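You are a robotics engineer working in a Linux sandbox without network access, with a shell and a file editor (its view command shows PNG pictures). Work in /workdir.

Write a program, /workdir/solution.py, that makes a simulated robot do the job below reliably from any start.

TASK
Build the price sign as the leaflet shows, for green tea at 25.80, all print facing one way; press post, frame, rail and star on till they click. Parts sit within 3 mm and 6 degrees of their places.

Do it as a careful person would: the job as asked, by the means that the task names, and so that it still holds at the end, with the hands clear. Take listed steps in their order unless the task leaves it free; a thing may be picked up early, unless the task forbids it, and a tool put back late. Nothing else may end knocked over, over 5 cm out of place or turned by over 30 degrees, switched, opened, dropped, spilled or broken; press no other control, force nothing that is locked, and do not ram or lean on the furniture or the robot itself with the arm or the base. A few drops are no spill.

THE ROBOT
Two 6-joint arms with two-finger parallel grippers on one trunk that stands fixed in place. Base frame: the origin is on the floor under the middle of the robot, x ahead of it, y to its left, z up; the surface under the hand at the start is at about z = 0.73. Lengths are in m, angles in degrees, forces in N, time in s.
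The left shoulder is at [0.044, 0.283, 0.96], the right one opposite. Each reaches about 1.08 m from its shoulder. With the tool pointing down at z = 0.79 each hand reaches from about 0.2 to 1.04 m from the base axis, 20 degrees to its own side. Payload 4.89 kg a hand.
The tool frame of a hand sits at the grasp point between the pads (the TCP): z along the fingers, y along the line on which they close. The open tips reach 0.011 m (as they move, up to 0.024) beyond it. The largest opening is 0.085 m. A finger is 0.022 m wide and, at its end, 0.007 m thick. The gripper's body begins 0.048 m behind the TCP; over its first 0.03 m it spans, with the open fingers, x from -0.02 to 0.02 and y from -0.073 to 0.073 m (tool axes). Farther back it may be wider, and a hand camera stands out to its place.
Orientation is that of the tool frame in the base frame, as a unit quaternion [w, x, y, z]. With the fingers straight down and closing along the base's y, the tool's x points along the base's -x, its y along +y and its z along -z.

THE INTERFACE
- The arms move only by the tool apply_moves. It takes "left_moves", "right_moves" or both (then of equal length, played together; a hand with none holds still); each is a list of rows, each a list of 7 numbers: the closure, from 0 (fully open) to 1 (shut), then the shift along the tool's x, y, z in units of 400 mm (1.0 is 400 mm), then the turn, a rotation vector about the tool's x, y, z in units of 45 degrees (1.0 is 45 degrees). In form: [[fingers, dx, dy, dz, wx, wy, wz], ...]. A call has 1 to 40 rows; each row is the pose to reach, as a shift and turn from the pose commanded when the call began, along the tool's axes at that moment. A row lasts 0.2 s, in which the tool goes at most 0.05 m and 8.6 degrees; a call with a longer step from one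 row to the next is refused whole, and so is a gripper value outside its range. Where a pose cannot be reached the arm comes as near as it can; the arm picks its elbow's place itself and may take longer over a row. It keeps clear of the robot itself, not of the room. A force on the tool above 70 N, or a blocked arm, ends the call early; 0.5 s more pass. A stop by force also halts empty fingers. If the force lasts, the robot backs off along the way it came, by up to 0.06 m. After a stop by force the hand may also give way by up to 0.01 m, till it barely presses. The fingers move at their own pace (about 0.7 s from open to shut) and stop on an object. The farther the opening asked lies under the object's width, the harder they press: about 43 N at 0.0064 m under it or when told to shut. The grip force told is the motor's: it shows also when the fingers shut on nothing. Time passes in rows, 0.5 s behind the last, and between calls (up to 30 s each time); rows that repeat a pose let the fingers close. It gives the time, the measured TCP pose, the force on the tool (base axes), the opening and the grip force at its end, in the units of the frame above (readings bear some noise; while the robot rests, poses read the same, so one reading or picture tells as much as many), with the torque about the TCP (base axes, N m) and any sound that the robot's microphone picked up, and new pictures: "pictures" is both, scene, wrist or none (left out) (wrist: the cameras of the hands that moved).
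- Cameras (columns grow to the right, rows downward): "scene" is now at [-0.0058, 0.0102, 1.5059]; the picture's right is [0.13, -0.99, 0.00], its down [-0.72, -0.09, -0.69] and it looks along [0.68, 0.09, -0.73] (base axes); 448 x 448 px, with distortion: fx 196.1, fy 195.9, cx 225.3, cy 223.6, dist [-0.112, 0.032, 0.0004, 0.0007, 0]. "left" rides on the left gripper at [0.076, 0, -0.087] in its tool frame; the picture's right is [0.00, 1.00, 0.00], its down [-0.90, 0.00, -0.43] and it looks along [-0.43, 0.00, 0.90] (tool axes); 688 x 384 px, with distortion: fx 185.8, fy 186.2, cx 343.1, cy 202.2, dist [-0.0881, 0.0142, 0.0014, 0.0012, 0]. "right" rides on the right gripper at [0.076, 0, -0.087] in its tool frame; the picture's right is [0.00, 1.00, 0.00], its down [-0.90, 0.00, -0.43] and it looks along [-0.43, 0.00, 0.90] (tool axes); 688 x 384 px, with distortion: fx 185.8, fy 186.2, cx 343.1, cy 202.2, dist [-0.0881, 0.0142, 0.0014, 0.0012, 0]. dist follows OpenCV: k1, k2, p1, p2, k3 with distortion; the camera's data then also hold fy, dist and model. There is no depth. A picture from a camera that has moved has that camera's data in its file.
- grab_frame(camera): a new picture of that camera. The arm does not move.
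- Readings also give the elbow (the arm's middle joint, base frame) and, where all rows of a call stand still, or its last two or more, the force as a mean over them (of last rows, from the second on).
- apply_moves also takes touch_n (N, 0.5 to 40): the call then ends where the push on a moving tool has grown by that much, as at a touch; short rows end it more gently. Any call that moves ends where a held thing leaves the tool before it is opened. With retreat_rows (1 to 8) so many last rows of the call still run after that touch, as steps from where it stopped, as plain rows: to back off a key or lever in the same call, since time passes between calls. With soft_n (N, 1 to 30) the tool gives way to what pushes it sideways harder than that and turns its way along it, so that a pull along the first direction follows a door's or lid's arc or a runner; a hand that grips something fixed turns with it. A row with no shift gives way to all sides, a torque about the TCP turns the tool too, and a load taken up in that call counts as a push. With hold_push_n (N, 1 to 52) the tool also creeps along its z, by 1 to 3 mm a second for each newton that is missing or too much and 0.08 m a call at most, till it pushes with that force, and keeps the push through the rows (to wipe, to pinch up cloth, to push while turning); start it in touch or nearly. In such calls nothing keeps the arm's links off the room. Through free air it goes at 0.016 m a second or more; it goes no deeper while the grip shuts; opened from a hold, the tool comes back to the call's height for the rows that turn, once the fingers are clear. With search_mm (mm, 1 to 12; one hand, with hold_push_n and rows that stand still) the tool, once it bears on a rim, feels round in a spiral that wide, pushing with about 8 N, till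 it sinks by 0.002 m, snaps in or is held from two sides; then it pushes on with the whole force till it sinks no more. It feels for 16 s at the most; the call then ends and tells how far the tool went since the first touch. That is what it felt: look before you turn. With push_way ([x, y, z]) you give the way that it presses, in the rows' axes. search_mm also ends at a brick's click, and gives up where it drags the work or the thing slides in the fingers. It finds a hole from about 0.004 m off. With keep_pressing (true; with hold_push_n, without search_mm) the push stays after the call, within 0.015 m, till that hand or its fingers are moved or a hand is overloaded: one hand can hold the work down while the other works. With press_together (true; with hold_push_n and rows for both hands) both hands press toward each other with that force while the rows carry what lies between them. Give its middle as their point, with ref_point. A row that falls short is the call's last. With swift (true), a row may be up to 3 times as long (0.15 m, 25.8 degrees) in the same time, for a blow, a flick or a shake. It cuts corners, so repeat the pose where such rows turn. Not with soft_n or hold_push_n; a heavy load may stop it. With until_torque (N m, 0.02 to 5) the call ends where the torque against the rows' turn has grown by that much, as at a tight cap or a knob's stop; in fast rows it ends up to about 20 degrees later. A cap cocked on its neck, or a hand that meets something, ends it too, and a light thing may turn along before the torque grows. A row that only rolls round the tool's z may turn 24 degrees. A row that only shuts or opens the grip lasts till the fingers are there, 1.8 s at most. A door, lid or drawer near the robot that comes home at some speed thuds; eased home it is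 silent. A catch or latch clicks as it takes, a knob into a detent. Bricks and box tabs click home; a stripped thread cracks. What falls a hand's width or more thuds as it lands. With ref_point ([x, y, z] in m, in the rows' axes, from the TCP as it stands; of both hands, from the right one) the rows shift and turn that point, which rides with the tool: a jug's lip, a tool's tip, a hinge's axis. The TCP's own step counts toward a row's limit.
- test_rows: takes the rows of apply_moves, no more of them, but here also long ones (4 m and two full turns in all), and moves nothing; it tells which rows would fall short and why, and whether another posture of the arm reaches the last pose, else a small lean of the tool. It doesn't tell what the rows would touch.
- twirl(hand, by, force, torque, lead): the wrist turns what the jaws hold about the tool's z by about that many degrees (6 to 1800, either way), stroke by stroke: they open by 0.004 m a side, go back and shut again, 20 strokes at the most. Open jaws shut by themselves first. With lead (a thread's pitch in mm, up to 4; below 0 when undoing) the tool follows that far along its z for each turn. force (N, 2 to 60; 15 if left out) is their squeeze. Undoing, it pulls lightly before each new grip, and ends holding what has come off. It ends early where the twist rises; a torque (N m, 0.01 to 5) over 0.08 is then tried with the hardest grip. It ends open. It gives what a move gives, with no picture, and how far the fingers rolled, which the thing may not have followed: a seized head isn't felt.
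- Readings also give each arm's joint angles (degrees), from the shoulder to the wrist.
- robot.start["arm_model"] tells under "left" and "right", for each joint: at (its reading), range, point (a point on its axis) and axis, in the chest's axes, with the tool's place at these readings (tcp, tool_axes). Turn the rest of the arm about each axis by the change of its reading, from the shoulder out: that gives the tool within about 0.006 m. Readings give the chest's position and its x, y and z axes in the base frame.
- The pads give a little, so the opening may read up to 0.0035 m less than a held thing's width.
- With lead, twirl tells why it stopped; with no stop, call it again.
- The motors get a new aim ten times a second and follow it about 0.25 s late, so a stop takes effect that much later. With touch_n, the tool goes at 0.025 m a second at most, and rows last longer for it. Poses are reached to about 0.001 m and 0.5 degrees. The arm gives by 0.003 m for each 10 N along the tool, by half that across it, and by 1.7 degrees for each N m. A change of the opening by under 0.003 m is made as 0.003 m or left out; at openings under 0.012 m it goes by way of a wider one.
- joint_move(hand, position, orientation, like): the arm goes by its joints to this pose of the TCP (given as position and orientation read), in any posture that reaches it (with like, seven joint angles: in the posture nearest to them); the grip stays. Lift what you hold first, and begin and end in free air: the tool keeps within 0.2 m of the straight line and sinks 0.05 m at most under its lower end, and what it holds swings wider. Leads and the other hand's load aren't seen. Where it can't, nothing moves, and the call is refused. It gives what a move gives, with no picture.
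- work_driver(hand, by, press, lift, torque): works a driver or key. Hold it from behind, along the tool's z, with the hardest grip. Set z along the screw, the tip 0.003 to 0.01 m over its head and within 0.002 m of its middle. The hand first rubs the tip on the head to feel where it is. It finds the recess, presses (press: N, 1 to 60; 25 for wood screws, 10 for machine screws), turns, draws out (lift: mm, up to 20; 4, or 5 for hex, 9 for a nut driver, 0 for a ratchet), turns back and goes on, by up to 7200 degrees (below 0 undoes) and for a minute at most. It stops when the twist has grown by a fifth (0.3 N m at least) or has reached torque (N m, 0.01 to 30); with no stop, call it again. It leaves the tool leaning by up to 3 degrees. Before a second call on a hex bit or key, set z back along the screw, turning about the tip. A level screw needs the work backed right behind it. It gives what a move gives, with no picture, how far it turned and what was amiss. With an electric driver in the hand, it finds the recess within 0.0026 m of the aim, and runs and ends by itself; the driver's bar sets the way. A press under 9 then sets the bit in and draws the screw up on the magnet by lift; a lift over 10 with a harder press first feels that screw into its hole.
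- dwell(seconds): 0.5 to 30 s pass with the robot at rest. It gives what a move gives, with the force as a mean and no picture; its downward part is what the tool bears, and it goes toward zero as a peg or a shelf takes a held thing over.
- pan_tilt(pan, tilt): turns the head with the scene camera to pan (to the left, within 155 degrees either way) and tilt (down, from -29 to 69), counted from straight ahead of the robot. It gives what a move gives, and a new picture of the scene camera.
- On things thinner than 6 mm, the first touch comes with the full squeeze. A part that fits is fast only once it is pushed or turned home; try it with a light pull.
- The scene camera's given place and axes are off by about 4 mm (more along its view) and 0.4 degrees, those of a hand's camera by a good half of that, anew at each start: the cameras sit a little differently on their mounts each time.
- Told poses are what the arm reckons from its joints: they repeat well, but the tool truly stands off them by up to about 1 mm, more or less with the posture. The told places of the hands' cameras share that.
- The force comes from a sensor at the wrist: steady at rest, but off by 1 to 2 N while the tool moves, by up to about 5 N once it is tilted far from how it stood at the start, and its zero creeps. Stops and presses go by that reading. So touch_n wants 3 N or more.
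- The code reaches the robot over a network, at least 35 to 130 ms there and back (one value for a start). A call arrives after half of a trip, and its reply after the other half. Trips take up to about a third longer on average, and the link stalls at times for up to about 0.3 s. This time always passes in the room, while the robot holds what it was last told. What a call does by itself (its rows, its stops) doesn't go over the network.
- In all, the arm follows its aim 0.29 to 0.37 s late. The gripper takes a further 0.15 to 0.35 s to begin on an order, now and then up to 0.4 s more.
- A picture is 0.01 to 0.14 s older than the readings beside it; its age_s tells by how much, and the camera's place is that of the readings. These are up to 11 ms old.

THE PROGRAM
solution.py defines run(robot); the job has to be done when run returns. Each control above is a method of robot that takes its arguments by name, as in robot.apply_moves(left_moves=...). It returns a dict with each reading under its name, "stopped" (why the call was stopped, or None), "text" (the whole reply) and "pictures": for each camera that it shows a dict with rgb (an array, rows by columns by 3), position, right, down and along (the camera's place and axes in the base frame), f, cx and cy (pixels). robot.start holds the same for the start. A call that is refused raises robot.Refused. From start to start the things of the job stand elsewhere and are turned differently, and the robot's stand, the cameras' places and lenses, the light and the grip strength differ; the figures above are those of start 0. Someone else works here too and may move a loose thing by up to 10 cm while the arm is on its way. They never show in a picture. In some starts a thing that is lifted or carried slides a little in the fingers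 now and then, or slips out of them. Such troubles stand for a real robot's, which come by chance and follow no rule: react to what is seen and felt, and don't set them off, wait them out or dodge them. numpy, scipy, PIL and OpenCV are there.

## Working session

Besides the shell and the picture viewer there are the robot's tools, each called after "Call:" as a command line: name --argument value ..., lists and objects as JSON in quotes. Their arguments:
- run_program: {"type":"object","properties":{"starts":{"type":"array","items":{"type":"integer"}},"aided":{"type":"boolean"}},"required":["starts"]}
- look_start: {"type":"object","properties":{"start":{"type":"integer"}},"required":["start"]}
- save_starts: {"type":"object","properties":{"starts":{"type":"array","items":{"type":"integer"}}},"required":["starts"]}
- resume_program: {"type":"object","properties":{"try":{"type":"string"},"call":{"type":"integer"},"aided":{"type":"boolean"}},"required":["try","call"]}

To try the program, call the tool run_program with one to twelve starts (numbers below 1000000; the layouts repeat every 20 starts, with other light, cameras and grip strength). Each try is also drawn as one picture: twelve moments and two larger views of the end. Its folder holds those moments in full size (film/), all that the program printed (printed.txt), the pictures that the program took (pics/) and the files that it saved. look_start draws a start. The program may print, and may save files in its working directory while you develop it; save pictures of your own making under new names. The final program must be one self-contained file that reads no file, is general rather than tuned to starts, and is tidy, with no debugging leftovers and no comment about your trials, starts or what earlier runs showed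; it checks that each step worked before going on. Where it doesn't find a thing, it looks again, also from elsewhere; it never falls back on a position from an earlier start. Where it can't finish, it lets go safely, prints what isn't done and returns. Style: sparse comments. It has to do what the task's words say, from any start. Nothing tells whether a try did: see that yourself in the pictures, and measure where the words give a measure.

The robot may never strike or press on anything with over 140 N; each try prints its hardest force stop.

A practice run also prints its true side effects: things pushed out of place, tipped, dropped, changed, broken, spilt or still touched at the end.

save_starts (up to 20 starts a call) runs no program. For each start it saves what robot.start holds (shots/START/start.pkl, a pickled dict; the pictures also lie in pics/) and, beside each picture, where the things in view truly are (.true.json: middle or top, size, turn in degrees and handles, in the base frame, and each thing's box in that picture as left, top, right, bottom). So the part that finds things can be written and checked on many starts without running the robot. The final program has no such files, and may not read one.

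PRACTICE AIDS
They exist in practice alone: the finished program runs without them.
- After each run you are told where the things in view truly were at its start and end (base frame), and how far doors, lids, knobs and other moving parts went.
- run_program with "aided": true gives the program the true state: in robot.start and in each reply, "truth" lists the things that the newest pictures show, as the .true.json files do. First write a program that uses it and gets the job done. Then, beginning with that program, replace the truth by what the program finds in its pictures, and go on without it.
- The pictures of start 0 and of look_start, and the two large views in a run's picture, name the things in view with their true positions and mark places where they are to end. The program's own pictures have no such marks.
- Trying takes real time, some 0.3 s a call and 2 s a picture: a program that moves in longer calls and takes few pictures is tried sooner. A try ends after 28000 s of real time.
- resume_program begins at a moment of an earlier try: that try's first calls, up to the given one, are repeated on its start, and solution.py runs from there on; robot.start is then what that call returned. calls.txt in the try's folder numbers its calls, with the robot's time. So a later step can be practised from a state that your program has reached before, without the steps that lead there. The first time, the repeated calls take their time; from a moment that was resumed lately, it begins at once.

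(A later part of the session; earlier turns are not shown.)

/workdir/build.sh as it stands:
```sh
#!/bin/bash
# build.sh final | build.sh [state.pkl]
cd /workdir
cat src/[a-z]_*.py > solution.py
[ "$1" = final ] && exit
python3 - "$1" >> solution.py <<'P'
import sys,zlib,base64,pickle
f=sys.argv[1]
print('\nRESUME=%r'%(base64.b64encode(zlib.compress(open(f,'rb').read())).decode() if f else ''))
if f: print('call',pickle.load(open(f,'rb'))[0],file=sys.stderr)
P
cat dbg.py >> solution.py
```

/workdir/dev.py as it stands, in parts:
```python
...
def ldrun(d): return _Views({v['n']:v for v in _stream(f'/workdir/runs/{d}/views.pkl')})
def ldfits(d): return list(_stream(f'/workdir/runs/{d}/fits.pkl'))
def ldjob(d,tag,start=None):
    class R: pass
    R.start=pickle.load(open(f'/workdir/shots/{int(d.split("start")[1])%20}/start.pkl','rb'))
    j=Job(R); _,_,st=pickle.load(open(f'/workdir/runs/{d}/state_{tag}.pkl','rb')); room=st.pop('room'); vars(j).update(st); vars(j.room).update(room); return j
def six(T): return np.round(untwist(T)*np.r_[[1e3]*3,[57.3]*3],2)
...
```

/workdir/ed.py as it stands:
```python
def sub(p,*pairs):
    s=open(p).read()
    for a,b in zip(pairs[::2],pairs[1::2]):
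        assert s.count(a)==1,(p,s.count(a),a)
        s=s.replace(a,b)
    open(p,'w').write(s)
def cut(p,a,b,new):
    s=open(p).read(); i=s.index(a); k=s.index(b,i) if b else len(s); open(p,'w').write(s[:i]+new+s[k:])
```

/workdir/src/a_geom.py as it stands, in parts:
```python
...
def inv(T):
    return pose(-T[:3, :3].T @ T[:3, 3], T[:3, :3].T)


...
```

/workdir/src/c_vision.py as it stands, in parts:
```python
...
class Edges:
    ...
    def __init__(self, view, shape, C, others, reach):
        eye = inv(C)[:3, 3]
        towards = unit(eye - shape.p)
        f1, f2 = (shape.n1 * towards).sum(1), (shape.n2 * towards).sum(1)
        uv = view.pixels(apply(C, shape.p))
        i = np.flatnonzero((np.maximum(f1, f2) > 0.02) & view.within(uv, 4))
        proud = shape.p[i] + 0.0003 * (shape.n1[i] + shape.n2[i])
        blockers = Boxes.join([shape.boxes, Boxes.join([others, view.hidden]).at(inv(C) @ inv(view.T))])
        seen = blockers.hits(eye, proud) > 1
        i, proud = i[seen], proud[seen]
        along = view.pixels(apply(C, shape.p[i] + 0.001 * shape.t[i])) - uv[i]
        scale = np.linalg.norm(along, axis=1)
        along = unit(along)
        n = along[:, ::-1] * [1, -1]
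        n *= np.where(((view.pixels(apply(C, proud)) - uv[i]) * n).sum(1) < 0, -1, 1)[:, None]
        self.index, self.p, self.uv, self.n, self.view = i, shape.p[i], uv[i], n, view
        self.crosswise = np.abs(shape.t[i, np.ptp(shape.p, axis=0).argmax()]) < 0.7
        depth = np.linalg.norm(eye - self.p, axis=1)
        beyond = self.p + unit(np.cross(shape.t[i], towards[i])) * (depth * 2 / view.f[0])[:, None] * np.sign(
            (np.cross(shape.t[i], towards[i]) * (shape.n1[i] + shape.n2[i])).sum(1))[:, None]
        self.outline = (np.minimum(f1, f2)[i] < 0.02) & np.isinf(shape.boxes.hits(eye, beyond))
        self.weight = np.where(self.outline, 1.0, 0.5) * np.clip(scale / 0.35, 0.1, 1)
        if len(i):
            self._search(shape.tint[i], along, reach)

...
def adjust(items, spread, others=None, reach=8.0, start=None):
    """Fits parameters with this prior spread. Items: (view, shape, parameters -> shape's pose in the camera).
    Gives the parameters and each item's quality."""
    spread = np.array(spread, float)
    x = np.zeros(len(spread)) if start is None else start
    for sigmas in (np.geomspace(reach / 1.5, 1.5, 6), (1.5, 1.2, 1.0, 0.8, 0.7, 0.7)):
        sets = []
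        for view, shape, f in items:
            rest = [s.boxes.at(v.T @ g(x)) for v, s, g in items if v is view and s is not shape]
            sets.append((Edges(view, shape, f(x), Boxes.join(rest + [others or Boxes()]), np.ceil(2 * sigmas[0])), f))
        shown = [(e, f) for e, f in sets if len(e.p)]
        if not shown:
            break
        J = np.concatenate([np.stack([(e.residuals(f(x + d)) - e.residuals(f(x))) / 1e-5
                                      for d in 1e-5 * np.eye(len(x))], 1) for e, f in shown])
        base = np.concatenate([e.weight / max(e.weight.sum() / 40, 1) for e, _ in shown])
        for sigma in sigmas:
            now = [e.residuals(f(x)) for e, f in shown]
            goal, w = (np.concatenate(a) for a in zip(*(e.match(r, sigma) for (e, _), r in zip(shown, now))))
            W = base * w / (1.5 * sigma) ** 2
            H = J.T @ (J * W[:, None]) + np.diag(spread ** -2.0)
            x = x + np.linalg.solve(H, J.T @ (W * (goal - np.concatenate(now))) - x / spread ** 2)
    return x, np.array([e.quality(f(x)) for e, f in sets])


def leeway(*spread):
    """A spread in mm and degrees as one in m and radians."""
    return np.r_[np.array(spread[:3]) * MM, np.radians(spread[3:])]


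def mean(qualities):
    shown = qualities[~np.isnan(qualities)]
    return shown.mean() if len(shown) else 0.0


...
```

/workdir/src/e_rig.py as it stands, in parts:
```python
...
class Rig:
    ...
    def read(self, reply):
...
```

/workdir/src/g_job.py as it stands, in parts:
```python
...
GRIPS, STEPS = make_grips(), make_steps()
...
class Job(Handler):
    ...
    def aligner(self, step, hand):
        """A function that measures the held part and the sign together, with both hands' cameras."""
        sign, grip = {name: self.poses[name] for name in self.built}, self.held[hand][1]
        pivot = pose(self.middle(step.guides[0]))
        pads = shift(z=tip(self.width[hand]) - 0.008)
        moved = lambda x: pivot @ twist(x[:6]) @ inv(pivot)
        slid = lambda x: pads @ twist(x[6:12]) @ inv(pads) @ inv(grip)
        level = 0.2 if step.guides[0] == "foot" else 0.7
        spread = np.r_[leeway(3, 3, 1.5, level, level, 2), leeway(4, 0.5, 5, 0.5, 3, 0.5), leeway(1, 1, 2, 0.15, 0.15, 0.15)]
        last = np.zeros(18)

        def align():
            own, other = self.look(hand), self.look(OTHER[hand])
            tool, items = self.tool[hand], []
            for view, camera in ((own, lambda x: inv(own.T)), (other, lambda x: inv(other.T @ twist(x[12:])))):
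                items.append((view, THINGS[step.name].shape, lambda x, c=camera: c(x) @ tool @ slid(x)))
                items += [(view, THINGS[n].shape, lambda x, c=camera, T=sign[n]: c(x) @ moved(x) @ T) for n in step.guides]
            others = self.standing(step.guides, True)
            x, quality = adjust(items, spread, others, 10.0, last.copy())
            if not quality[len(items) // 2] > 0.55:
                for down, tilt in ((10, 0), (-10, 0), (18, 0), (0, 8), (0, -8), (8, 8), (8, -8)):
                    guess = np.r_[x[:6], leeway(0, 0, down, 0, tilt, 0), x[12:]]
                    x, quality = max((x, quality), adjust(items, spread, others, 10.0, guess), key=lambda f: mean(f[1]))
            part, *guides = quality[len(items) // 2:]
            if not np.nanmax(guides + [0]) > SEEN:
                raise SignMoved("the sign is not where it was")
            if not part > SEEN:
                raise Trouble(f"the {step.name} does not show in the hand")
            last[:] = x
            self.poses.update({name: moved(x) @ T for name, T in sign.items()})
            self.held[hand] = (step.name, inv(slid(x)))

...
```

View /workdir/v/a.png

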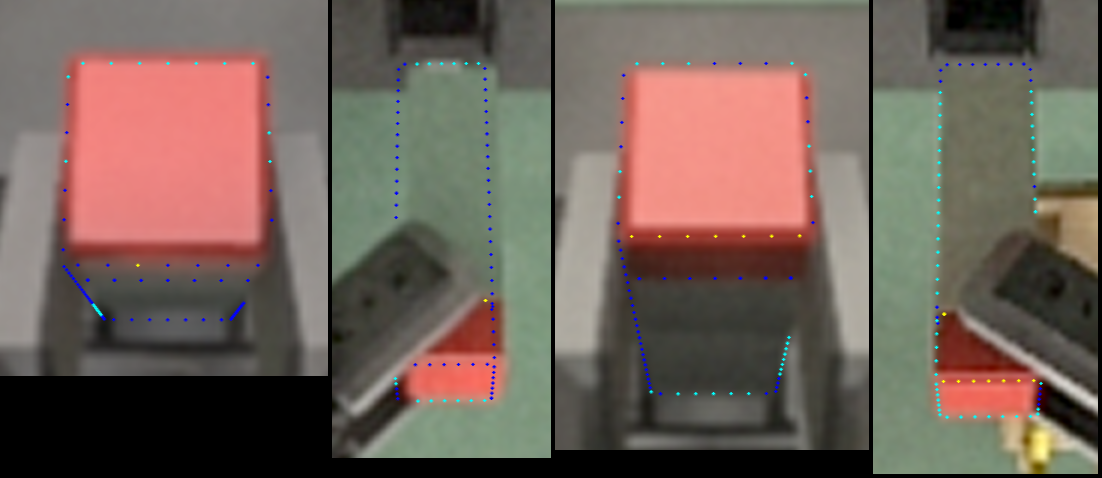

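```bash
cd /workdir && cat > t3.py <<'E'
from ed import *
sub('src/c_vision.py',
'''        self.weight = np.where(self.outline, 1.0, 0.5) * np.clip(scale / 0.35, 0.1, 1)
''','''        self.weight = np.where(self.outline, 1.0, 0.5) * np.clip(scale / 0.35, 0.1, 1)
        self.trust = np.minimum(depth / 0.17, 1) ** 2
''',
'base = np.concatenate([e.weight / max(','base = np.concatenate([e.trust * e.weight / max(')
sub('src/g_job.py','leeway(4, 0.5, 5, 0.5, 3, 0.5)','leeway(4, 0.5, 5, 0.5, 2, 0.5)',
'key=lambda f: mean(f[1]))\n            part,','key=lambda f: f[1][len(items) // 2] + 0.3 * mean(f[1]))\n            part,')
E
python3 t3.py; cat > t2.py <<'E'
exec(open('dev.py').read())
_a=adjust; L=[]
def adjust(*a,**k):
    x,q=_a(*a,**k); L.append((x,q)); return x,q
for run in ('012_start3','012_start1','012_start9'):
    V=ldrun(run); F=[f for f in ldfits(run) if len({i[0] for i in f})==2 and len({i[1] for i in f})>1]; cur=None
    for f in F:
        a,b=f[0][0],f[-1][0]; name=f[0][1]; v=V[a]; hand=v.hand
        if name not in ('post','star','.','frame','rail'): continue
        if name!=cur:
            cur=name; j=ldjob(run,name); j.poses=dict(v.poses); j.held=dict(v.held); j.width[hand]=GRIPS[name][0].width
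            st=[s for s in STEPS if s.name==name][0]; al=j.aligner(st,hand); g0=j.held[hand][1]
        j.tool=dict(v.tools); j.look=lambda h: V[a] if h==hand else V[b]; L.clear(); t=time.time()
        try: al()
        except Trouble as e: print(e)
        print(run,name,len(L),np.round(L[0][1],2),six(inv(g0)@j.held[hand][1]),'%.1fs'%(time.time()-t))
E
python3 t2.py
```

```text
012_start3 post 1 [0.34 0.96 0.6  0.89] [-0.51 -0.2  -0.83  0.02 -0.46 -0.01] 0.1s
012_start3 post 1 [0.29 0.97 0.65 0.91] [-0.75 -0.26 -0.75  0.01  0.14 -0.06] 0.1s
012_start3 post 1 [0.31 0.98 0.64 0.91] [-0.34 -0.26 -0.5   0.06 -0.3  -0.03] 0.1s
012_start3 frame 1 [0.61 0.71  nan 0.73 0.75 0.01] [-0.87  0.07 -0.88 -0.03 -0.21 -0.16] 0.1s
012_start3 frame 1 [0.66 0.39  nan 0.73 0.75 0.05] [-0.89  0.15 -0.89  0.14 -0.08 -0.09] 0.1s
the sign is not where it was
012_start3 . 1 [0.32 0.32 0.82 0.2 ] [0. 0. 0. 0. 0. 0.] 0.1s
012_start1 post 1 [0.39 0.99 0.67 0.92] [ 0.79  0.1  -0.68  0.13  0.47  0.16] 0.0s
012_start1 post 1 [0.35 0.98 0.72 0.94] [ 0.16  0.17  0.15 -0.14  0.33 -0.17] 0.0s
012_start1 frame 1 [0.65 0.85  nan 0.77 0.71 0.53] [-0.72  0.21  1.02 -0.18 -0.14  0.03] 0.1s
012_start1 frame 1 [0.67 0.42  nan 0.73 0.74 0.1 ] [-0.52  0.3   1.19 -0.12 -0.16  0.04] 0.1s
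012_start1 . 1 [0.66 0.62 0.56 0.78] [-0.75 -0.06  0.9  -0.03 -0.87 -0.01] 0.1s
012_start1 . 1 [0.78 0.65 0.72 0.78] [-0.84 -0.2   0.85 -0.03 -0.86 -0.03] 0.1sTraceback (most recent call last):
  File "/workdir/t2.py", line 14, in <module>
    try: al()
         ~~^^
  File "src", line 1393, in align
KeyError: 'rail'
```

```bash
cd /workdir && ./build.sh
```

```text
(no output)
```

Call:
run_program --starts '[0,2,3,4,5,6,7,10,12,15,17,18]' --aided true

```text
start 0: the program ran to its end; ended at 583 s after 354 calls; force stops 0; side effects: none; picture: runs/013_start0/film.png
truly, at the start (base frame, m): sign foot middle [0.565, 0.104, 0.746], turned -90.0 degrees; figure eight tile middle [0.636, -0.098, 0.768], turned -89.0 degrees; point tile middle [0.638, -0.206, 0.768], turned -89.0 degrees; figure two tile middle [0.639, -0.26, 0.768], turned -89.0 degrees; figure zero tile middle [0.692, -0.118, 0.79], turned -89.0 degrees; white currency tile middle [0.694, -0.176, 0.79], turned -89.0 degrees; figure five tile middle [0.696, -0.292, 0.79], turned -89.0 degrees; green tea card middle [0.678, 0.402, 0.766], turned -88.0 degrees; sign post middle [0.771, -0.007, 0.745], turned 96.0 degrees; sign frame middle [0.789, 0.28, 0.813], turned -105.0 degrees; top rail middle [0.571, 0.392, 0.743], turned -90.0 degrees; orange star middle [0.805, -0.17, 0.772], turned -84.0 degrees; figure six tile middle [0.641, -0.314, 0.768], turned -89.0 degrees; peach tea card middle [0.629, 0.4, 0.766], turned -88.0 degrees; figure nine tile middle [0.695, -0.234, 0.79], turned -89.0 degrees; frame rest middle [0.789, 0.28, 0.747], turned -105.0 degrees
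truly, at the end (base frame, m): sign foot middle [0.415, 0.019, 0.746], turned 180.0 degrees; figure eight tile middle [0.404, 0.035, 0.856], turned -180.0 degrees; point tile middle [0.435, 0.035, 0.856], turned 180.0 degrees; figure two tile middle [0.509, 0.035, 0.856], turned 180.0 degrees; figure zero tile middle [0.361, 0.035, 0.856], turned 180.0 degrees; white currency tile middle [0.32, 0.035, 0.856], turned -180.0 degrees; figure five tile middle [0.467, 0.035, 0.856], turned 180.0 degrees; green tea card middle [0.416, 0.005, 0.918], turned 180.0 degrees; sign post middle [0.415, 0.019, 0.779], turned 0.0 degrees; sign frame middle [0.415, 0.019, 0.874], turned 180.0 degrees; top rail middle [0.415, 0.005, 0.953], turned 180.0 degrees; orange star middle [0.415, 0.005, 0.987], turned -180.0 degrees; peach tea card middle [0.629, 0.4, 0.766], turned -88.0 degrees; figure six tile middle [0.64, -0.314, 0.768], turned -89.0 degrees; card rack middle [0.654, 0.401, 0.742], turned -88.0 degrees; cup holder middle [0.595, -0.595, 0.745], turned -90.0 degrees

start 2: the program ran to its end; ended at 720 s after 443 calls; force stops 0; side effects: none; picture: runs/013_start2/film.png
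truly, at the start (base frame, m): sign foot middle [0.625, -0.013, 0.746], turned -145.0 degrees; figure eight tile middle [0.645, -0.193, 0.768], turned -92.0 degrees; point tile middle [0.642, -0.3, 0.768], turned -92.0 degrees; figure two tile middle [0.64, -0.354, 0.768], turned -92.0 degrees; figure zero tile middle [0.7, -0.215, 0.79], turned -92.0 degrees; white currency tile middle [0.699, -0.273, 0.79], turned -92.0 degrees; figure five tile middle [0.695, -0.389, 0.79], turned -92.0 degrees; green tea card middle [0.68, 0.277, 0.766], turned -86.0 degrees; sign post middle [0.825, 0.003, 0.74], turned -96.0 degrees; sign frame middle [0.8, 0.284, 0.813], turned -87.0 degrees; top rail middle [0.566, 0.285, 0.743], turned -95.0 degrees; orange star middle [0.811, -0.319, 0.772], turned -73.0 degrees; figure nine tile middle [0.697, -0.331, 0.79], turned -92.0 degrees; figure three tile middle [0.643, -0.246, 0.768], turned -92.0 degrees; figure six tile middle [0.639, -0.408, 0.768], turned -92.0 degrees; tile rack middle [0.67, -0.301, 0.752], turned -92.0 degrees
truly, at the end (base frame, m): sign foot middle [0.451, 0.0, 0.746], turned 180.0 degrees; figure eight tile middle [0.439, 0.016, 0.856], turned -180.0 degrees; point tile middle [0.471, 0.016, 0.856], turned 180.0 degrees; figure two tile middle [0.545, 0.016, 0.856], turned 180.0 degrees; figure zero tile middle [0.396, 0.016, 0.856], turned -180.0 degrees; white currency tile middle [0.355, 0.015, 0.856], turned -180.0 degrees; figure five tile middle [0.501, 0.016, 0.856], turned -180.0 degrees; green tea card middle [0.451, -0.014, 0.918], turned -180.0 degrees; sign post middle [0.451, 0.0, 0.779], turned 0.0 degrees; sign frame middle [0.451, 0.0, 0.874], turned 180.0 degrees; top rail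 middle [0.566, 0.285, 0.743], turned -95.0 degrees; orange star middle [0.811, -0.319, 0.772], turned -73.0 degrees; figure six tile middle [0.634, -0.409, 0.768], turned -92.0 degrees; peach tea card middle [0.63, 0.274, 0.766], turned -86.0 degrees; figure nine tile middle [0.692, -0.331, 0.79], turned -92.0 degrees; figure three tile middle [0.639, -0.247, 0.768], turned -92.0 degrees
Stopped: the card is lost. Not fitted: card, rail, star.

start 3: the program ran to its end; ended at 457 s after 271 calls; force stops 0; side effects: none; picture: runs/013_start3/film.png
truly, at the start (base frame, m): sign foot middle [0.664, 0.111, 0.746], turned -96.0 degrees; figure eight tile middle [0.606, -0.046, 0.768], turned -79.0 degrees; point tile middle [0.627, -0.152, 0.768], turned -79.0 degrees; figure two tile middle [0.637, -0.205, 0.768], turned -79.0 degrees; figure zero tile middle [0.665, -0.055, 0.79], turned -79.0 degrees; white currency tile middle [0.676, -0.112, 0.79], turned -79.0 degrees; figure five tile middle [0.699, -0.226, 0.79], turned -79.0 degrees; green tea card middle [0.714, 0.398, 0.766], turned -82.0 degrees; sign post middle [0.849, 0.133, 0.74], turned 76.0 degrees; sign frame middle [0.812, 0.321, 0.813], turned -91.0 degrees; top rail middle [0.577, 0.392, 0.743], turned -84.0 degrees; orange star middle [0.827, -0.169, 0.772], turned -90.0 degrees; peach tea card middle [0.665, 0.391, 0.766], turned -82.0 degrees; figure nine tile middle [0.687, -0.169, 0.79], turned -79.0 degrees; figure six tile middle [0.648, -0.258, 0.768], turned -79.0 degrees; figure three tile middle [0.616, -0.099, 0.768], turned -79.0 degrees
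truly, at the end (base frame, m): sign foot middle [0.425, 0.121, 0.746], turned 180.0 degrees; figure eight tile middle [0.413, 0.137, 0.856], turned 180.0 degrees; point tile middle [0.444, 0.137, 0.856], turned -180.0 degrees; figure two tile middle [0.519, 0.137, 0.856], turned 180.0 degrees; figure zero tile middle [0.37, 0.137, 0.856], turned 180.0 degrees; white currency tile middle [0.673, -0.113, 0.79], turned -78.0 degrees; figure five tile middle [0.475, 0.137, 0.856], turned -180.0 degrees; green tea card middle [0.714, 0.398, 0.766], turned -82.0 degrees; sign post middle [0.425, 0.121, 0.779], turned 0.0 degrees; sign frame middle [0.425, 0.121, 0.874], turned -180.0 degrees; top rail middle [0.577, 0.392, 0.743], turned -84.0 degrees; orange star middle [0.827, -0.169, 0.772], turned -90.0 degrees; peach tea card middle [0.665, 0.391, 0.766], turned -82.0 degrees; figure six tile middle [0.645, -0.258, 0.768], turned -79.0 degrees
Stopped: the yuan does not show in the hand. Not fitted: yuan, card, rail, star.

start 4: the program ran to its end; ended at 622 s after 380 calls; force stops 0; side effects: none; picture: runs/013_start4/film.png
truly, at the start (base frame, m): sign foot middle [0.661, 0.065, 0.746], turned 83.0 degrees; figure eight tile middle [0.593, -0.104, 0.768], turned -95.0 degrees; point tile middle [0.584, -0.212, 0.768], turned -95.0 degrees; figure two tile middle [0.579, -0.266, 0.768], turned -95.0 degrees; figure zero tile middle [0.647, -0.13, 0.79], turned -95.0 degrees; white currency tile middle [0.642, -0.187, 0.79], turned -95.0 degrees; figure five tile middle [0.632, -0.303, 0.79], turned -95.0 degrees; green tea card middle [0.684, 0.361, 0.766], turned -86.0 degrees; sign post middle [0.727, -0.163, 0.74], turned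 120.0 degrees; sign frame middle [0.869, 0.423, 0.809], turned -8.0 degrees; top rail middle [0.573, 0.366, 0.743], turned -91.0 degrees; orange star middle [0.806, -0.171, 0.772], turned -88.0 degrees; peach tea card middle [0.634, 0.357, 0.766], turned -86.0 degrees; figure nine tile middle [0.637, -0.245, 0.79], turned -95.0 degrees; figure six tile middle [0.575, -0.319, 0.768], turned -95.0 degrees; card rack middle [0.659, 0.359, 0.742], turned -86.0 degrees
truly, at the end (base frame, m): sign foot middle [0.443, 0.081, 0.746], turned 180.0 degrees; figure eight tile middle [0.433, 0.096, 0.856], turned 179.0 degrees; point tile middle [0.463, 0.096, 0.856], turned 179.0 degrees; figure two tile middle [0.537, 0.096, 0.856], turned 180.0 degrees; figure zero tile middle [0.389, 0.097, 0.856], turned 179.0 degrees; white currency tile middle [0.348, 0.097, 0.856], turned 179.0 degrees; figure five tile middle [0.495, 0.096, 0.856], turned 180.0 degrees; green tea card middle [0.443, 0.066, 0.918], turned 179.0 degrees; sign post middle [0.443, 0.081, 0.779], turned -1.0 degrees; sign frame middle [0.443, 0.08, 0.874], turned 179.0 degrees; top rail middle [0.443, 0.066, 0.953], turned 179.0 degrees; orange star middle [0.443, 0.066, 0.987], turned 180.0 degrees; figure six tile middle [0.573, -0.319, 0.768], turned -95.0 degrees; peach tea card middle [0.634, 0.357, 0.766], turned -86.0 degrees; figure nine tile middle [0.636, -0.245, 0.79], turned -95.0 degrees; card rack middle [0.659, 0.359, 0.742], turned -87.0 degrees

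start 5: the program ran to its end; ended at 554 s after 345 calls; force stops 0; side effects: none; picture: runs/013_start5/film.png
truly, at the start (base frame, m): sign foot middle [0.778, 0.021, 0.746], turned -20.0 degrees; figure eight tile middle [0.712, -0.157, 0.768], turned -115.0 degrees; point tile middle [0.666, -0.254, 0.768], turned -115.0 degrees; figure two tile middle [0.643, -0.303, 0.768], turned -115.0 degrees; figure zero tile middle [0.754, -0.199, 0.79], turned -115.0 degrees; white currency tile middle [0.729, -0.252, 0.79], turned -115.0 degrees; figure five tile middle [0.68, -0.357, 0.79], turned -115.0 degrees; green tea card middle [0.731, 0.276, 0.766], turned -95.0 degrees; sign post middle [0.923, -0.239, 0.74], turned 86.0 degrees; sign frame middle [0.914, 0.289, 0.809], turned 173.0 degrees; top rail middle [0.617, 0.314, 0.743], turned -94.0 degrees; orange star middle [0.845, -0.25, 0.772], turned -90.0 degrees; peach tea card middle [0.681, 0.28, 0.766], turned -95.0 degrees; figure six tile middle [0.62, -0.352, 0.768], turned -115.0 degrees; card rack middle [0.706, 0.278, 0.742], turned -95.0 degrees; figure nine tile middle [0.704, -0.304, 0.79], turned -115.0 degrees
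truly, at the end (base frame, m): sign foot middle [0.46, 0.021, 0.746], turned 180.0 degrees; figure eight tile middle [0.45, 0.037, 0.856], turned 180.0 degrees; point tile middle [0.48, 0.037, 0.856], turned -180.0 degrees; figure two tile middle [0.554, 0.037, 0.856], turned -180.0 degrees; figure zero tile middle [0.406, 0.037, 0.856], turned -180.0 degrees; white currency tile middle [0.365, 0.037, 0.856], turned -179.0 degrees; figure five tile middle [0.511, 0.037, 0.856], turned -180.0 degrees; green tea card middle [0.461, 0.007, 0.918], turned -180.0 degrees; sign post middle [0.46, 0.021, 0.779], turned 0.0 degrees; sign frame middle [0.46, 0.021, 0.874], turned -180.0 degrees; top rail middle [0.46, 0.007, 0.953], turned -180.0 degrees; orange star middle [0.46, 0.007, 0.987], turned -180.0 degrees; figure six tile middle [0.619, -0.351, 0.768], turned -115.0 degrees; figure nine tile middle [0.704, -0.304, 0.79], turned -115.0 degrees; peach tea card middle [0.681, 0.28, 0.766], turned -95.0 degrees

start 6: the program ran to its end; ended at 784 s after 439 calls; force stops 0; side effects: none; picture: runs/013_start6/film.png
truly, at the start (base frame, m): sign foot middle [0.661, 0.144, 0.746], turned 106.0 degrees; figure eight tile middle [0.611, -0.08, 0.768], turned -97.0 degrees; point tile middle [0.598, -0.188, 0.768], turned -97.0 degrees; figure two tile middle [0.591, -0.241, 0.768], turned -97.0 degrees; figure zero tile middle [0.664, -0.108, 0.79], turned -97.0 degrees; white currency tile middle [0.657, -0.166, 0.79], turned -97.0 degrees; figure five tile middle [0.643, -0.281, 0.79], turned -97.0 degrees; green tea card middle [0.645, 0.389, 0.766], turned -86.0 degrees; sign post middle [0.592, 0.0, 0.74], turned -171.0 degrees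; sign frame middle [0.742, 0.416, 0.813], turned -96.0 degrees; top rail middle [0.514, 0.314, 0.743], turned 89.0 degrees; orange star middle [0.759, -0.192, 0.772], turned -95.0 degrees; figure nine tile middle [0.65, -0.223, 0.79], turned -97.0 degrees; figure three tile middle [0.604, -0.134, 0.768], turned -97.0 degrees; tile rack middle [0.625, -0.191, 0.752], turned -97.0 degrees; figure six tile middle [0.585, -0.295, 0.768], turned -97.0 degrees
truly, at the end (base frame, m): sign foot middle [0.378, 0.021, 0.746], turned -180.0 degrees; figure eight tile middle [0.366, 0.037, 0.856], turned -180.0 degrees; point tile middle [0.398, 0.037, 0.856], turned -180.0 degrees; figure two tile middle [0.472, 0.037, 0.856], turned -180.0 degrees; figure zero tile middle [0.324, 0.037, 0.856], turned -180.0 degrees; white currency tile middle [0.282, 0.037, 0.856], turned -179.0 degrees; figure five tile middle [0.429, 0.037, 0.856], turned -180.0 degrees; green tea card middle [0.378, 0.006, 0.918], turned -180.0 degrees; sign post middle [0.378, 0.021, 0.779], turned 0.0 degrees; sign frame middle [0.378, 0.021, 0.874], turned -180.0 degrees; top rail middle [0.514, 0.314, 0.743], turned 89.0 degrees; orange star middle [0.759, -0.192, 0.772], turned -95.0 degrees; peach tea card middle [0.595, 0.386, 0.766], turned -86.0 degrees; figure six tile middle [0.582, -0.295, 0.768], turned -97.0 degrees; card rack middle [0.62, 0.388, 0.742], turned -86.0 degrees; cup holder middle [0.545, -0.595, 0.745], turned -90.0 degrees
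Stopped: the card is lost. Not fitted: card, rail, star.

start 7: the program ran to its end; ended at 670 s after 408 calls; force stops 0; side effects: none; picture: runs/013_start7/film.png
truly, at the start (base frame, m): sign foot middle [0.726, 0.077, 0.746], turned 37.0 degrees; figure eight tile middle [0.59, -0.134, 0.768], turned -86.0 degrees; point tile middle [0.598, -0.242, 0.768], turned -86.0 degrees; figure two tile middle [0.602, -0.295, 0.768], turned -86.0 degrees; figure zero tile middle [0.647, -0.151, 0.79], turned -86.0 degrees; white currency tile middle [0.652, -0.209, 0.79], turned -86.0 degrees; figure five tile middle [0.66, -0.324, 0.79], turned -86.0 degrees; green tea card middle [0.675, 0.331, 0.766], turned -87.0 degrees; sign post middle [0.726, -0.083, 0.74], turned 60.0 degrees; sign frame middle [0.784, 0.359, 0.813], turned -99.0 degrees; top rail middle [0.569, 0.299, 0.743], turned 93.0 degrees; orange star middle [0.815, -0.194, 0.772], turned -83.0 degrees; figure nine tile middle [0.656, -0.266, 0.79], turned -86.0 degrees; figure three tile middle [0.594, -0.188, 0.768], turned -86.0 degrees; figure six tile middle [0.606, -0.349, 0.768], turned -86.0 degrees; tile rack middle [0.626, -0.24, 0.752], turned -86.0 degrees
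truly, at the end (base frame, m): sign foot middle [0.45, 0.03, 0.746], turned -180.0 degrees; figure eight tile middle [0.438, 0.046, 0.856], turned -179.0 degrees; point tile middle [0.47, 0.046, 0.856], turned -179.0 degrees; figure two tile middle [0.543, 0.047, 0.856], turned -179.0 degrees; figure zero tile middle [0.396, 0.045, 0.856], turned -179.0 degrees; white currency tile middle [0.354, 0.044, 0.856], turned -179.0 degrees; figure five tile middle [0.5, 0.046, 0.856], turned -179.0 degrees; green tea card middle [0.451, 0.016, 0.918], turned -179.0 degrees; sign post middle [0.45, 0.03, 0.779], turned -90.0 degrees; sign frame middle [0.45, 0.03, 0.874], turned -179.0 degrees; top rail middle [0.45, 0.016, 0.953], turned -179.0 degrees; orange star middle [0.751, -0.312, 0.735], turned 49.0 degrees; figure six tile middle [0.604, -0.35, 0.768], turned -86.0 degrees; peach tea card middle [0.625, 0.328, 0.766], turned -87.0 degrees; figure nine tile middle [0.653, -0.266, 0.79], turned -86.0 degrees; figure three tile middle [0.591, -0.188, 0.768], turned -86.0 degrees
Stopped: the star is not where it was. Not fitted: star.

start 10: the program ran to its end; ended at 721 s after 388 calls; force stops 0; side effects: none; picture: runs/013_start10/film.png
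truly, at the start (base frame, m): sign foot middle [0.662, 0.047, 0.746], turned -68.0 degrees; figure eight tile middle [0.562, -0.135, 0.768], turned -94.0 degrees; point tile middle [0.554, -0.243, 0.768], turned -94.0 degrees; figure two tile middle [0.55, -0.297, 0.768], turned -94.0 degrees; figure zero tile middle [0.616, -0.16, 0.79], turned -94.0 degrees; white currency tile middle [0.612, -0.218, 0.79], turned -94.0 degrees; figure five tile middle [0.603, -0.334, 0.79], turned -94.0 degrees; green tea card middle [0.641, 0.342, 0.766], turned -96.0 degrees; sign post middle [0.712, -0.382, 0.74], turned 161.0 degrees; sign frame middle [0.743, 0.323, 0.813], turned -88.0 degrees; top rail middle [0.519, 0.298, 0.743], turned -94.0 degrees; orange star middle [0.742, -0.278, 0.772], turned -77.0 degrees; figure nine tile middle [0.608, -0.276, 0.79], turned -94.0 degrees; peach tea card middle [0.592, 0.346, 0.766], turned -96.0 degrees; figure three tile middle [0.558, -0.189, 0.768], turned -94.0 degrees; figure six tile middle [0.546, -0.351, 0.768], turned -94.0 degrees
truly, at the end (base frame, m): sign foot middle [0.38, 0.033, 0.746], turned 180.0 degrees; figure eight tile middle [0.369, 0.049, 0.856], turned 179.0 degrees; point tile middle [0.4, 0.049, 0.856], turned 180.0 degrees; figure two tile middle [0.474, 0.048, 0.856], turned 180.0 degrees; figure zero tile middle [0.418, -0.001, 0.755], turned -149.0 degrees; white currency tile middle [0.611, -0.218, 0.79], turned -94.0 degrees; figure five tile middle [0.431, 0.049, 0.856], turned 180.0 degrees; green tea card middle [0.641, 0.342, 0.766], turned -96.0 degrees; sign post middle [0.38, 0.033, 0.779], turned 180.0 degrees; sign frame middle [0.38, 0.033, 0.874], turned 180.0 degrees;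 top rail middle [0.519, 0.298, 0.743], turned -94.0 degrees; orange star middle [0.742, -0.278, 0.772], turned -77.0 degrees; figure six tile middle [0.545, -0.351, 0.768], turned -94.0 degrees; peach tea card middle [0.592, 0.346, 0.766], turned -96.0 degrees; figure nine tile middle [0.607, -0.276, 0.79], turned -94.0 degrees; figure three tile middle [0.557, -0.189, 0.768], turned -94.0 degrees
Stopped: the 0 is lost. Not fitted: 0, yuan, card, rail, star.

start 12: the program ran to its end; ended at 727 s after 413 calls; force stops 0; side effects: none; picture: runs/013_start12/film.png
truly, at the start (base frame, m): sign foot middle [0.657, -0.044, 0.746], turned 100.0 degrees; figure eight tile middle [0.534, -0.218, 0.768], turned -84.0 degrees; point tile middle [0.545, -0.325, 0.768], turned -84.0 degrees; figure two tile middle [0.55, -0.379, 0.768], turned -84.0 degrees; figure zero tile middle [0.592, -0.233, 0.79], turned -84.0 degrees; white currency tile middle [0.598, -0.291, 0.79], turned -84.0 degrees; figure five tile middle [0.609, -0.406, 0.79], turned -84.0 degrees; green tea card middle [0.582, 0.295, 0.766], turned -90.0 degrees; sign post middle [0.543, 0.059, 0.74], turned 109.0 degrees; sign frame middle [0.764, 0.303, 0.803], turned 9.0 degrees; top rail middle [0.473, 0.179, 0.743], turned -85.0 degrees; orange star middle [0.695, -0.309, 0.772], turned -93.0 degrees; figure nine tile middle [0.603, -0.348, 0.79], turned -84.0 degrees; frame rest middle [0.695, 0.255, 0.747], turned -90.0 degrees; price sign leaflet middle [0.873, -0.002, 0.863], turned -91.0 degrees; peach tea card middle [0.532, 0.295, 0.766], turned -90.0 degrees
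truly, at the end (base frame, m): sign foot middle [0.38, -0.068, 0.746], turned 180.0 degrees; figure eight tile middle [0.369, -0.052, 0.856], turned 180.0 degrees; point tile middle [0.4, -0.053, 0.856], turned 180.0 degrees; figure two tile middle [0.474, -0.053, 0.856], turned 179.0 degrees; figure zero tile middle [0.326, -0.052, 0.856], turned -180.0 degrees; white currency tile middle [0.284, -0.052, 0.856], turned 180.0 degrees; figure five tile middle [0.431, -0.052, 0.856], turned 180.0 degrees; green tea card middle [0.38, -0.083, 0.918], turned 180.0 degrees; sign post middle [0.38, -0.068, 0.779], turned -1.0 degrees; sign frame middle [0.38, -0.068, 0.874], turned 180.0 degrees; top rail middle [0.473, 0.179, 0.743], turned -85.0 degrees; orange star middle [0.695, -0.309, 0.772], turned -93.0 degrees; figure six tile middle [0.556, -0.433, 0.768], turned -84.0 degrees; peach tea card middle [0.532, 0.295, 0.766], turned -90.0 degrees; figure nine tile middle [0.603, -0.348, 0.79], turned -84.0 degrees; figure three tile middle [0.539, -0.271, 0.768], turned -84.0 degrees
Stopped: the card is lost. Not fitted: card, rail, star.

start 15: the program ran to its end; ended at 566 s after 344 calls; force stops 0; side effects: none; picture: runs/013_start15/film.png
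truly, at the start (base frame, m): sign foot middle [0.738, 0.117, 0.746], turned -119.0 degrees; figure eight tile middle [0.69, -0.072, 0.768], turned -85.0 degrees; point tile middle [0.7, -0.18, 0.768], turned -85.0 degrees; figure two tile middle [0.705, -0.233, 0.768], turned -85.0 degrees; figure zero tile middle [0.747, -0.088, 0.79], turned -85.0 degrees; white currency tile middle [0.753, -0.146, 0.79], turned -85.0 degrees; figure five tile middle [0.764, -0.261, 0.79], turned -85.0 degrees; green tea card middle [0.758, 0.365, 0.766], turned -84.0 degrees; sign post middle [0.672, 0.205, 0.74], turned -169.0 degrees; sign frame middle [0.927, 0.429, 0.803], turned -163.0 degrees; top rail middle [0.618, 0.392, 0.743], turned -82.0 degrees; orange star middle [0.857, -0.163, 0.772], turned -87.0 degrees; figure nine tile middle [0.758, -0.203, 0.79], turned -85.0 degrees; figure six tile middle [0.71, -0.287, 0.768], turned -85.0 degrees; peach tea card middle [0.708, 0.36, 0.766], turned -84.0 degrees; figure three tile middle [0.695, -0.126, 0.768], turned -85.0 degrees
truly, at the end (base frame, m): sign foot middle [0.47, 0.017, 0.746], turned -180.0 degrees; figure eight tile middle [0.459, 0.033, 0.856], turned -179.0 degrees; point tile middle [0.49, 0.033, 0.856], turned -180.0 degrees; figure two tile middle [0.564, 0.034, 0.856], turned -180.0 degrees; figure zero tile middle [0.416, 0.033, 0.856], turned -180.0 degrees; white currency tile middle [0.375, 0.032, 0.856], turned -179.0 degrees; figure five tile middle [0.522, 0.034, 0.856], turned -180.0 degrees; green tea card middle [0.758, 0.365, 0.766], turned -84.0 degrees; sign post middle [0.47, 0.017, 0.779], turned -1.0 degrees; sign frame middle [0.47, 0.017, 0.874], turned -180.0 degrees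; top rail middle [0.618, 0.392, 0.743], turned -82.0 degrees; orange star middle [0.857, -0.163, 0.772], turned -87.0 degrees; peach tea card middle [0.708, 0.36, 0.766], turned -84.0 degrees
Stopped: the card is not where it was. Not fitted: card, rail, star.

start 17: the program ran to its end; ended at 561 s after 359 calls; force stops 0; side effects: none; picture: runs/013_start17/film.png
truly, at the start (base frame, m): sign foot middle [0.646, -0.043, 0.746], turned 31.0 degrees; figure eight tile middle [0.666, -0.238, 0.768], turned -86.0 degrees; point tile middle [0.673, -0.346, 0.768], turned -86.0 degrees; figure two tile middle [0.676, -0.399, 0.768], turned -86.0 degrees; figure zero tile middle [0.723, -0.255, 0.79], turned -86.0 degrees; white currency tile middle [0.727, -0.313, 0.79], turned -86.0 degrees; figure five tile middle [0.734, -0.429, 0.79], turned -86.0 degrees; green tea card middle [0.754, 0.263, 0.766], turned -85.0 degrees; sign post middle [0.848, -0.386, 0.74], turned 141.0 degrees; sign frame middle [0.828, -0.003, 0.803], turned 100.0 degrees; top rail middle [0.628, 0.23, 0.743], turned -92.0 degrees; orange star middle [0.853, -0.287, 0.772], turned -86.0 degrees; figure six tile middle [0.68, -0.453, 0.768], turned -86.0 degrees; figure nine tile middle [0.731, -0.371, 0.79], turned -86.0 degrees; figure three tile middle [0.67, -0.292, 0.768], turned -86.0 degrees; peach tea card middle [0.704, 0.258, 0.766], turned -85.0 degrees
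truly, at the end (base frame, m): sign foot middle [0.465, -0.048, 0.746], turned -180.0 degrees; figure eight tile middle [0.454, -0.033, 0.856], turned -180.0 degrees; point tile middle [0.485, -0.032, 0.856], turned 180.0 degrees; figure two tile middle [0.559, -0.032, 0.856], turned -180.0 degrees; figure zero tile middle [0.41, -0.032, 0.856], turned 180.0 degrees; white currency tile middle [0.369, -0.032, 0.856], turned -180.0 degrees; figure five tile middle [0.516, -0.033, 0.856], turned -180.0 degrees; green tea card middle [0.465, -0.063, 0.918], turned -180.0 degrees; sign post middle [0.465, -0.048, 0.779], turned 0.0 degrees; sign frame middle [0.465, -0.049, 0.874], turned -180.0 degrees; top rail middle [0.465, -0.063, 0.953], turned 0.0 degrees; orange star middle [0.465, -0.063, 0.987], turned -180.0 degrees; figure six tile middle [0.679, -0.454, 0.768], turned -86.0 degrees; figure three tile middle [0.669, -0.292, 0.768], turned -86.0 degrees; figure nine tile middle [0.73, -0.371, 0.79], turned -86.0 degrees

start 18: the program ran to its end; ended at 295 s after 143 calls; force stops 0; side effects: none; picture: runs/013_start18/film.png
truly, at the start (base frame, m): sign foot middle [0.711, 0.01, 0.746], turned 58.0 degrees; figure eight tile middle [0.612, -0.167, 0.768], turned -89.0 degrees; point tile middle [0.614, -0.275, 0.768], turned -89.0 degrees; figure two tile middle [0.615, -0.329, 0.768], turned -89.0 degrees; figure zero tile middle [0.668, -0.186, 0.79], turned -89.0 degrees; white currency tile middle [0.669, -0.244, 0.79], turned -89.0 degrees; figure five tile middle [0.672, -0.36, 0.79], turned -89.0 degrees; green tea card middle [0.7, 0.31, 0.766], turned -84.0 degrees; sign post middle [0.76, -0.234, 0.75],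 turned -171.0 degrees; sign frame middle [0.793, 0.263, 0.813], turned -93.0 degrees; top rail middle [0.578, 0.22, 0.743], turned -94.0 degrees; orange star middle [0.792, -0.254, 0.772], turned -95.0 degrees; figure nine tile middle [0.671, -0.302, 0.79], turned -89.0 degrees; figure six tile middle [0.617, -0.383, 0.768], turned -89.0 degrees; peach tea card middle [0.65, 0.305, 0.766], turned -84.0 degrees; tile rack middle [0.642, -0.274, 0.752], turned -89.0 degrees
truly, at the end (base frame, m): sign foot middle [0.414, -0.041, 0.746], turned -180.0 degrees; figure eight tile middle [0.612, -0.167, 0.768], turned -89.0 degrees; point tile middle [0.614, -0.275, 0.768], turned -89.0 degrees; figure two tile middle [0.615, -0.329, 0.768], turned -89.0 degrees; figure zero tile middle [0.668, -0.186, 0.79], turned -89.0 degrees; white currency tile middle [0.669, -0.244, 0.79], turned -89.0 degrees; figure five tile middle [0.672, -0.36, 0.79], turned -89.0 degrees; green tea card middle [0.7, 0.31, 0.766], turned -84.0 degrees; sign post middle [0.76, -0.234, 0.75], turned -171.0 degrees; sign frame middle [0.793, 0.263, 0.813], turned -93.0 degrees; top rail middle [0.578, 0.22, 0.743], turned -94.0 degrees; orange star middle [0.792, -0.254, 0.772], turned -95.0 degrees; figure six tile middle [0.617, -0.383, 0.768], turned -89.0 degrees; figure nine tile middle [0.671, -0.302, 0.79], turned -89.0 degrees; peach tea card middle [0.65, 0.305, 0.766], turned -84.0 degrees; figure three tile middle [0.613, -0.221, 0.768], turned -89.0 degrees
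Stopped: the post is not where it was. Not fitted: post, frame, ., 2, 5, 8, 0, yuan, card, rail, star.
```

```bash
cd /workdir
for s in 0 2 3 4 5 6 7 10 12 15 17 18; do echo "## $s"; grep -E "TROUBLE|TRUTH|REFUSED|reply|False|Error" runs/013_start$s/log.txt | grep -v "'snap'" | cut -c1-210 | awk '!s[substr($0,index($0,"]"))]++' | head -12; done
```

```text
## 0
[21] TRUTH moved sign foot [0.565, 0.104, 0.746] -90.0 -> [0.514, 0.138, 0.747] -89.0 0
[22] TRUTH moved sign foot [0.514, 0.138, 0.747] -89.0 -> [0.49, 0.155, 0.746] -89.0 0
[22] TROUBLE in take the foot is not where it was
[22] TROUBLE in fetch the foot is not where it was
[22] TROUBLE in set_foot the foot is not where it was
[91] pushed post off goal [ 0.21 -0.28 -0.53] force [-3.7 -2.2 19.6] width 20.0 False
[119] pushed frame off goal [ 0.07 -0.79  0.77] force [-4.9  1.1 27.6] width 15.7 False
[323] pushed rail off goal [-0.16  1.16 -2.54] force [-2.   5.7 20.3] width 23.2 False
## 2
[104] pushed post off goal [ 1.01 -0.46 -0.03] force [-0.7  0.6 19.9] width 20.0 False
[131] pushed frame off goal [-0.14 -0.8   0.96] force [-3.6 -0.8 18.8] width 15.5 False
[274] TROUBLE in insert the yuan does not show in the hand
[274] TROUBLE in mount_part the yuan does not show in the hand
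[297] TROUBLE in take the card is not where it was
[297] TROUBLE in fetch the card is not where it was
[297] TROUBLE in mount_part the card is not where it was
[330] shows card False [450.1 -14.3 919.2] yaw 180.0 lean 0.1 truth [0.451, -0.014, 0.918] -180.0
[330] TROUBLE in mount_part the card did not stay in its place
[359] TROUBLE in find_again the card is lost
## 3
[78] pushed post off goal [ 1.05 -0.04 -1.12] force [ 0.   1.4 12.6] width 20.0 False
[105] pushed frame off goal [ 0.24 -0.7   0.43] force [-4.4  2.5 20.4] width 15.7 False
[250] TROUBLE in insert the yuan does not show in the hand
[250] TROUBLE in mount_part the yuan does not show in the hand
## 4
[104] pushed post off goal [ 1.04 -0.53  0.16] force [-2.1  1.9 21.4] width 20.1 False
[139] pushed frame off goal [ 0.2  -0.7   0.45] force [-5.4  1.2 29.2] width 15.6 False
[283] TROUBLE in insert the yuan does not show in the hand
[283] TROUBLE in mount_part the yuan does not show in the hand
[349] pushed rail off goal [-0.36  0.67 -1.61] force [-4.8  5.  31.1] width 23.1 False
## 5
[81] pushed post off goal [ 0.94  0.46 -0.8 ] force [-1.  -1.1 22. ] width 20.0 False
[110] pushed frame off goal [-0.95 -0.25  0.5 ] force [-5.   2.8 29.3] width 15.9 False
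[151] TRUTH moved frame rest [0.848, 0.297, 0.747] -85.0 -> [0.842, 0.296, 0.747] -88.0 0
[265] TRUTH moved price sign leaflet [1.024, 0.02, 0.863] -90.0 -> [1.007, -0.006, 0.863] -85.0 0
[314] pushed rail off goal [-0.01  0.4  -2.66] force [-4.5  3.9 21.9] width 23.2 False
## 6
[22] TROUBLE in take the foot is not where it was
[22] TROUBLE in fetch the foot is not where it was
[22] TROUBLE in set_foot the foot is not where it was
[104] pushed post off goal [ 1.01 -0.41  0.39] force [ 0.   2.7 23. ] width 20.1 False
[137] pushed frame off goal [-0.25 -0.74 -0.06] force [-5.7  4.7 30.1] width 15.6 False
[296] TROUBLE in take the card is not where it was
[296] TROUBLE in fetch the card is not where it was
[296] TROUBLE in mount_part the card is not where it was
[329] shows card False [378.    6.9 919.3] yaw -180.0 lean 0.1 truth [0.378, 0.006, 0.918] -180.0
[329] TROUBLE in mount_part the card did not stay in its place
[358] TROUBLE in find_again the card is lost
## 7
[79] pushed post off goal [-0.17 -0.43 -1.06] force [ 0.4  3.4 13.4] width 20.0 False
[107] pushed frame off goal [-0.05 -0.28  0.23] force [-5.3  4.4 28.4] width 16.1 False
[274]    reply {} stopped in row 4 (left hand): the held thing left the tool; the commanded pose is now the measured one [] {}
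[275] TROUBLE in take the card has left the left hand
[275] TROUBLE in fetch the card has left the left hand
[275] TROUBLE in mount_part the card has left the left hand
[319] TROUBLE in take the rail has left the left hand
[319] TROUBLE in fetch the rail has left the left hand
[319] TROUBLE in mount_part the rail has left the left hand
[351] pushed rail off goal [ 0.87  0.34 -1.76] force [-3.8  6.6 30.6] width 23.1 False
[365]    reply {} stopped in row 6 (right hand): the held thing left the tool; the commanded pose is now the measured one [] {}
[366] TROUBLE in travel the star has left the right hand
## 10
[26]    reply {} stopped in row 4 (left hand): the held thing left the tool; the commanded pose is now the measured one [] {}
[27] TROUBLE in take the foot has left the left hand
[27] TROUBLE in fetch the foot has left the left hand
[27] TROUBLE in set_foot the foot has left the left hand
[96] pushed post off goal [-0.77  0.32 -0.04] force [ 0.3 -3.  20.7] width 20.0 False
[131] pushed frame off goal [ 0.35 -0.33  0.43] force [-2.3  5.4 29.5] width 15.7 False
[246]    reply {} stopped in row 17 (right hand): the held thing left the tool; the commanded pose is now the measured one [] {'heard': 'thud'}
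[247] TROUBLE in travel the 0 has left the right hand
[247] TROUBLE in insert the 0 has left the right hand
[247] TROUBLE in mount_part the 0 has left the right hand
[276] TROUBLE in find_again the 0 is lost
## 12
[80] pushed post off goal [ 0.88 -0.5  -0.94] force [-1.1  1.3 19.2] width 20.0 False
[111] pushed frame off goal [ 0.19 -1.22  1.83] force [-4.9  3.7 39.5] width 15.6 False
[271] TROUBLE in take the card is not where it was
[271] TROUBLE in fetch the card is not where it was
[271] TROUBLE in mount_part the card is not where it was
[304] shows card False [379.9 -82.  919. ] yaw 179.4 lean 0.3 truth [0.38, -0.083, 0.918] 180.0
[304] TROUBLE in mount_part the card did not stay in its place
[332] TROUBLE in find_again the card is lost
## 15
[95] pushed post off goal [ 0.62 -0.5  -0.59] force [-3.4  1.1 20. ] width 20.0 False
[123] pushed frame off goal [ 0.12 -0.6   0.36] force [-2.3  1.7 30.2] width 15.6 False
[282] TROUBLE in take the card is not where it was
[282] TROUBLE in fetch the card is not where it was
[282] TROUBLE in mount_part the card is not where it was
## 17
[82] pushed post off goal [ 0.43 -0.04  0.02] force [-4.5  0.9 21. ] width 20.1 False
[115] pushed frame off goal [-0.05  0.46  1.17] force [-6.6 -4.5 28.2] width 15.6 False
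[256] TROUBLE in insert the yuan does not show in the hand
[256] TROUBLE in mount_part the yuan does not show in the hand
[330] pushed rail off goal [ 0.2   0.67 -1.76] force [-4.9  6.7 31.2] width 23.1 False
## 18
[76] TROUBLE in take the post is not where it was
[76] TROUBLE in fetch the post is not where it was
[76] TROUBLE in mount_part the post is not where it was
```

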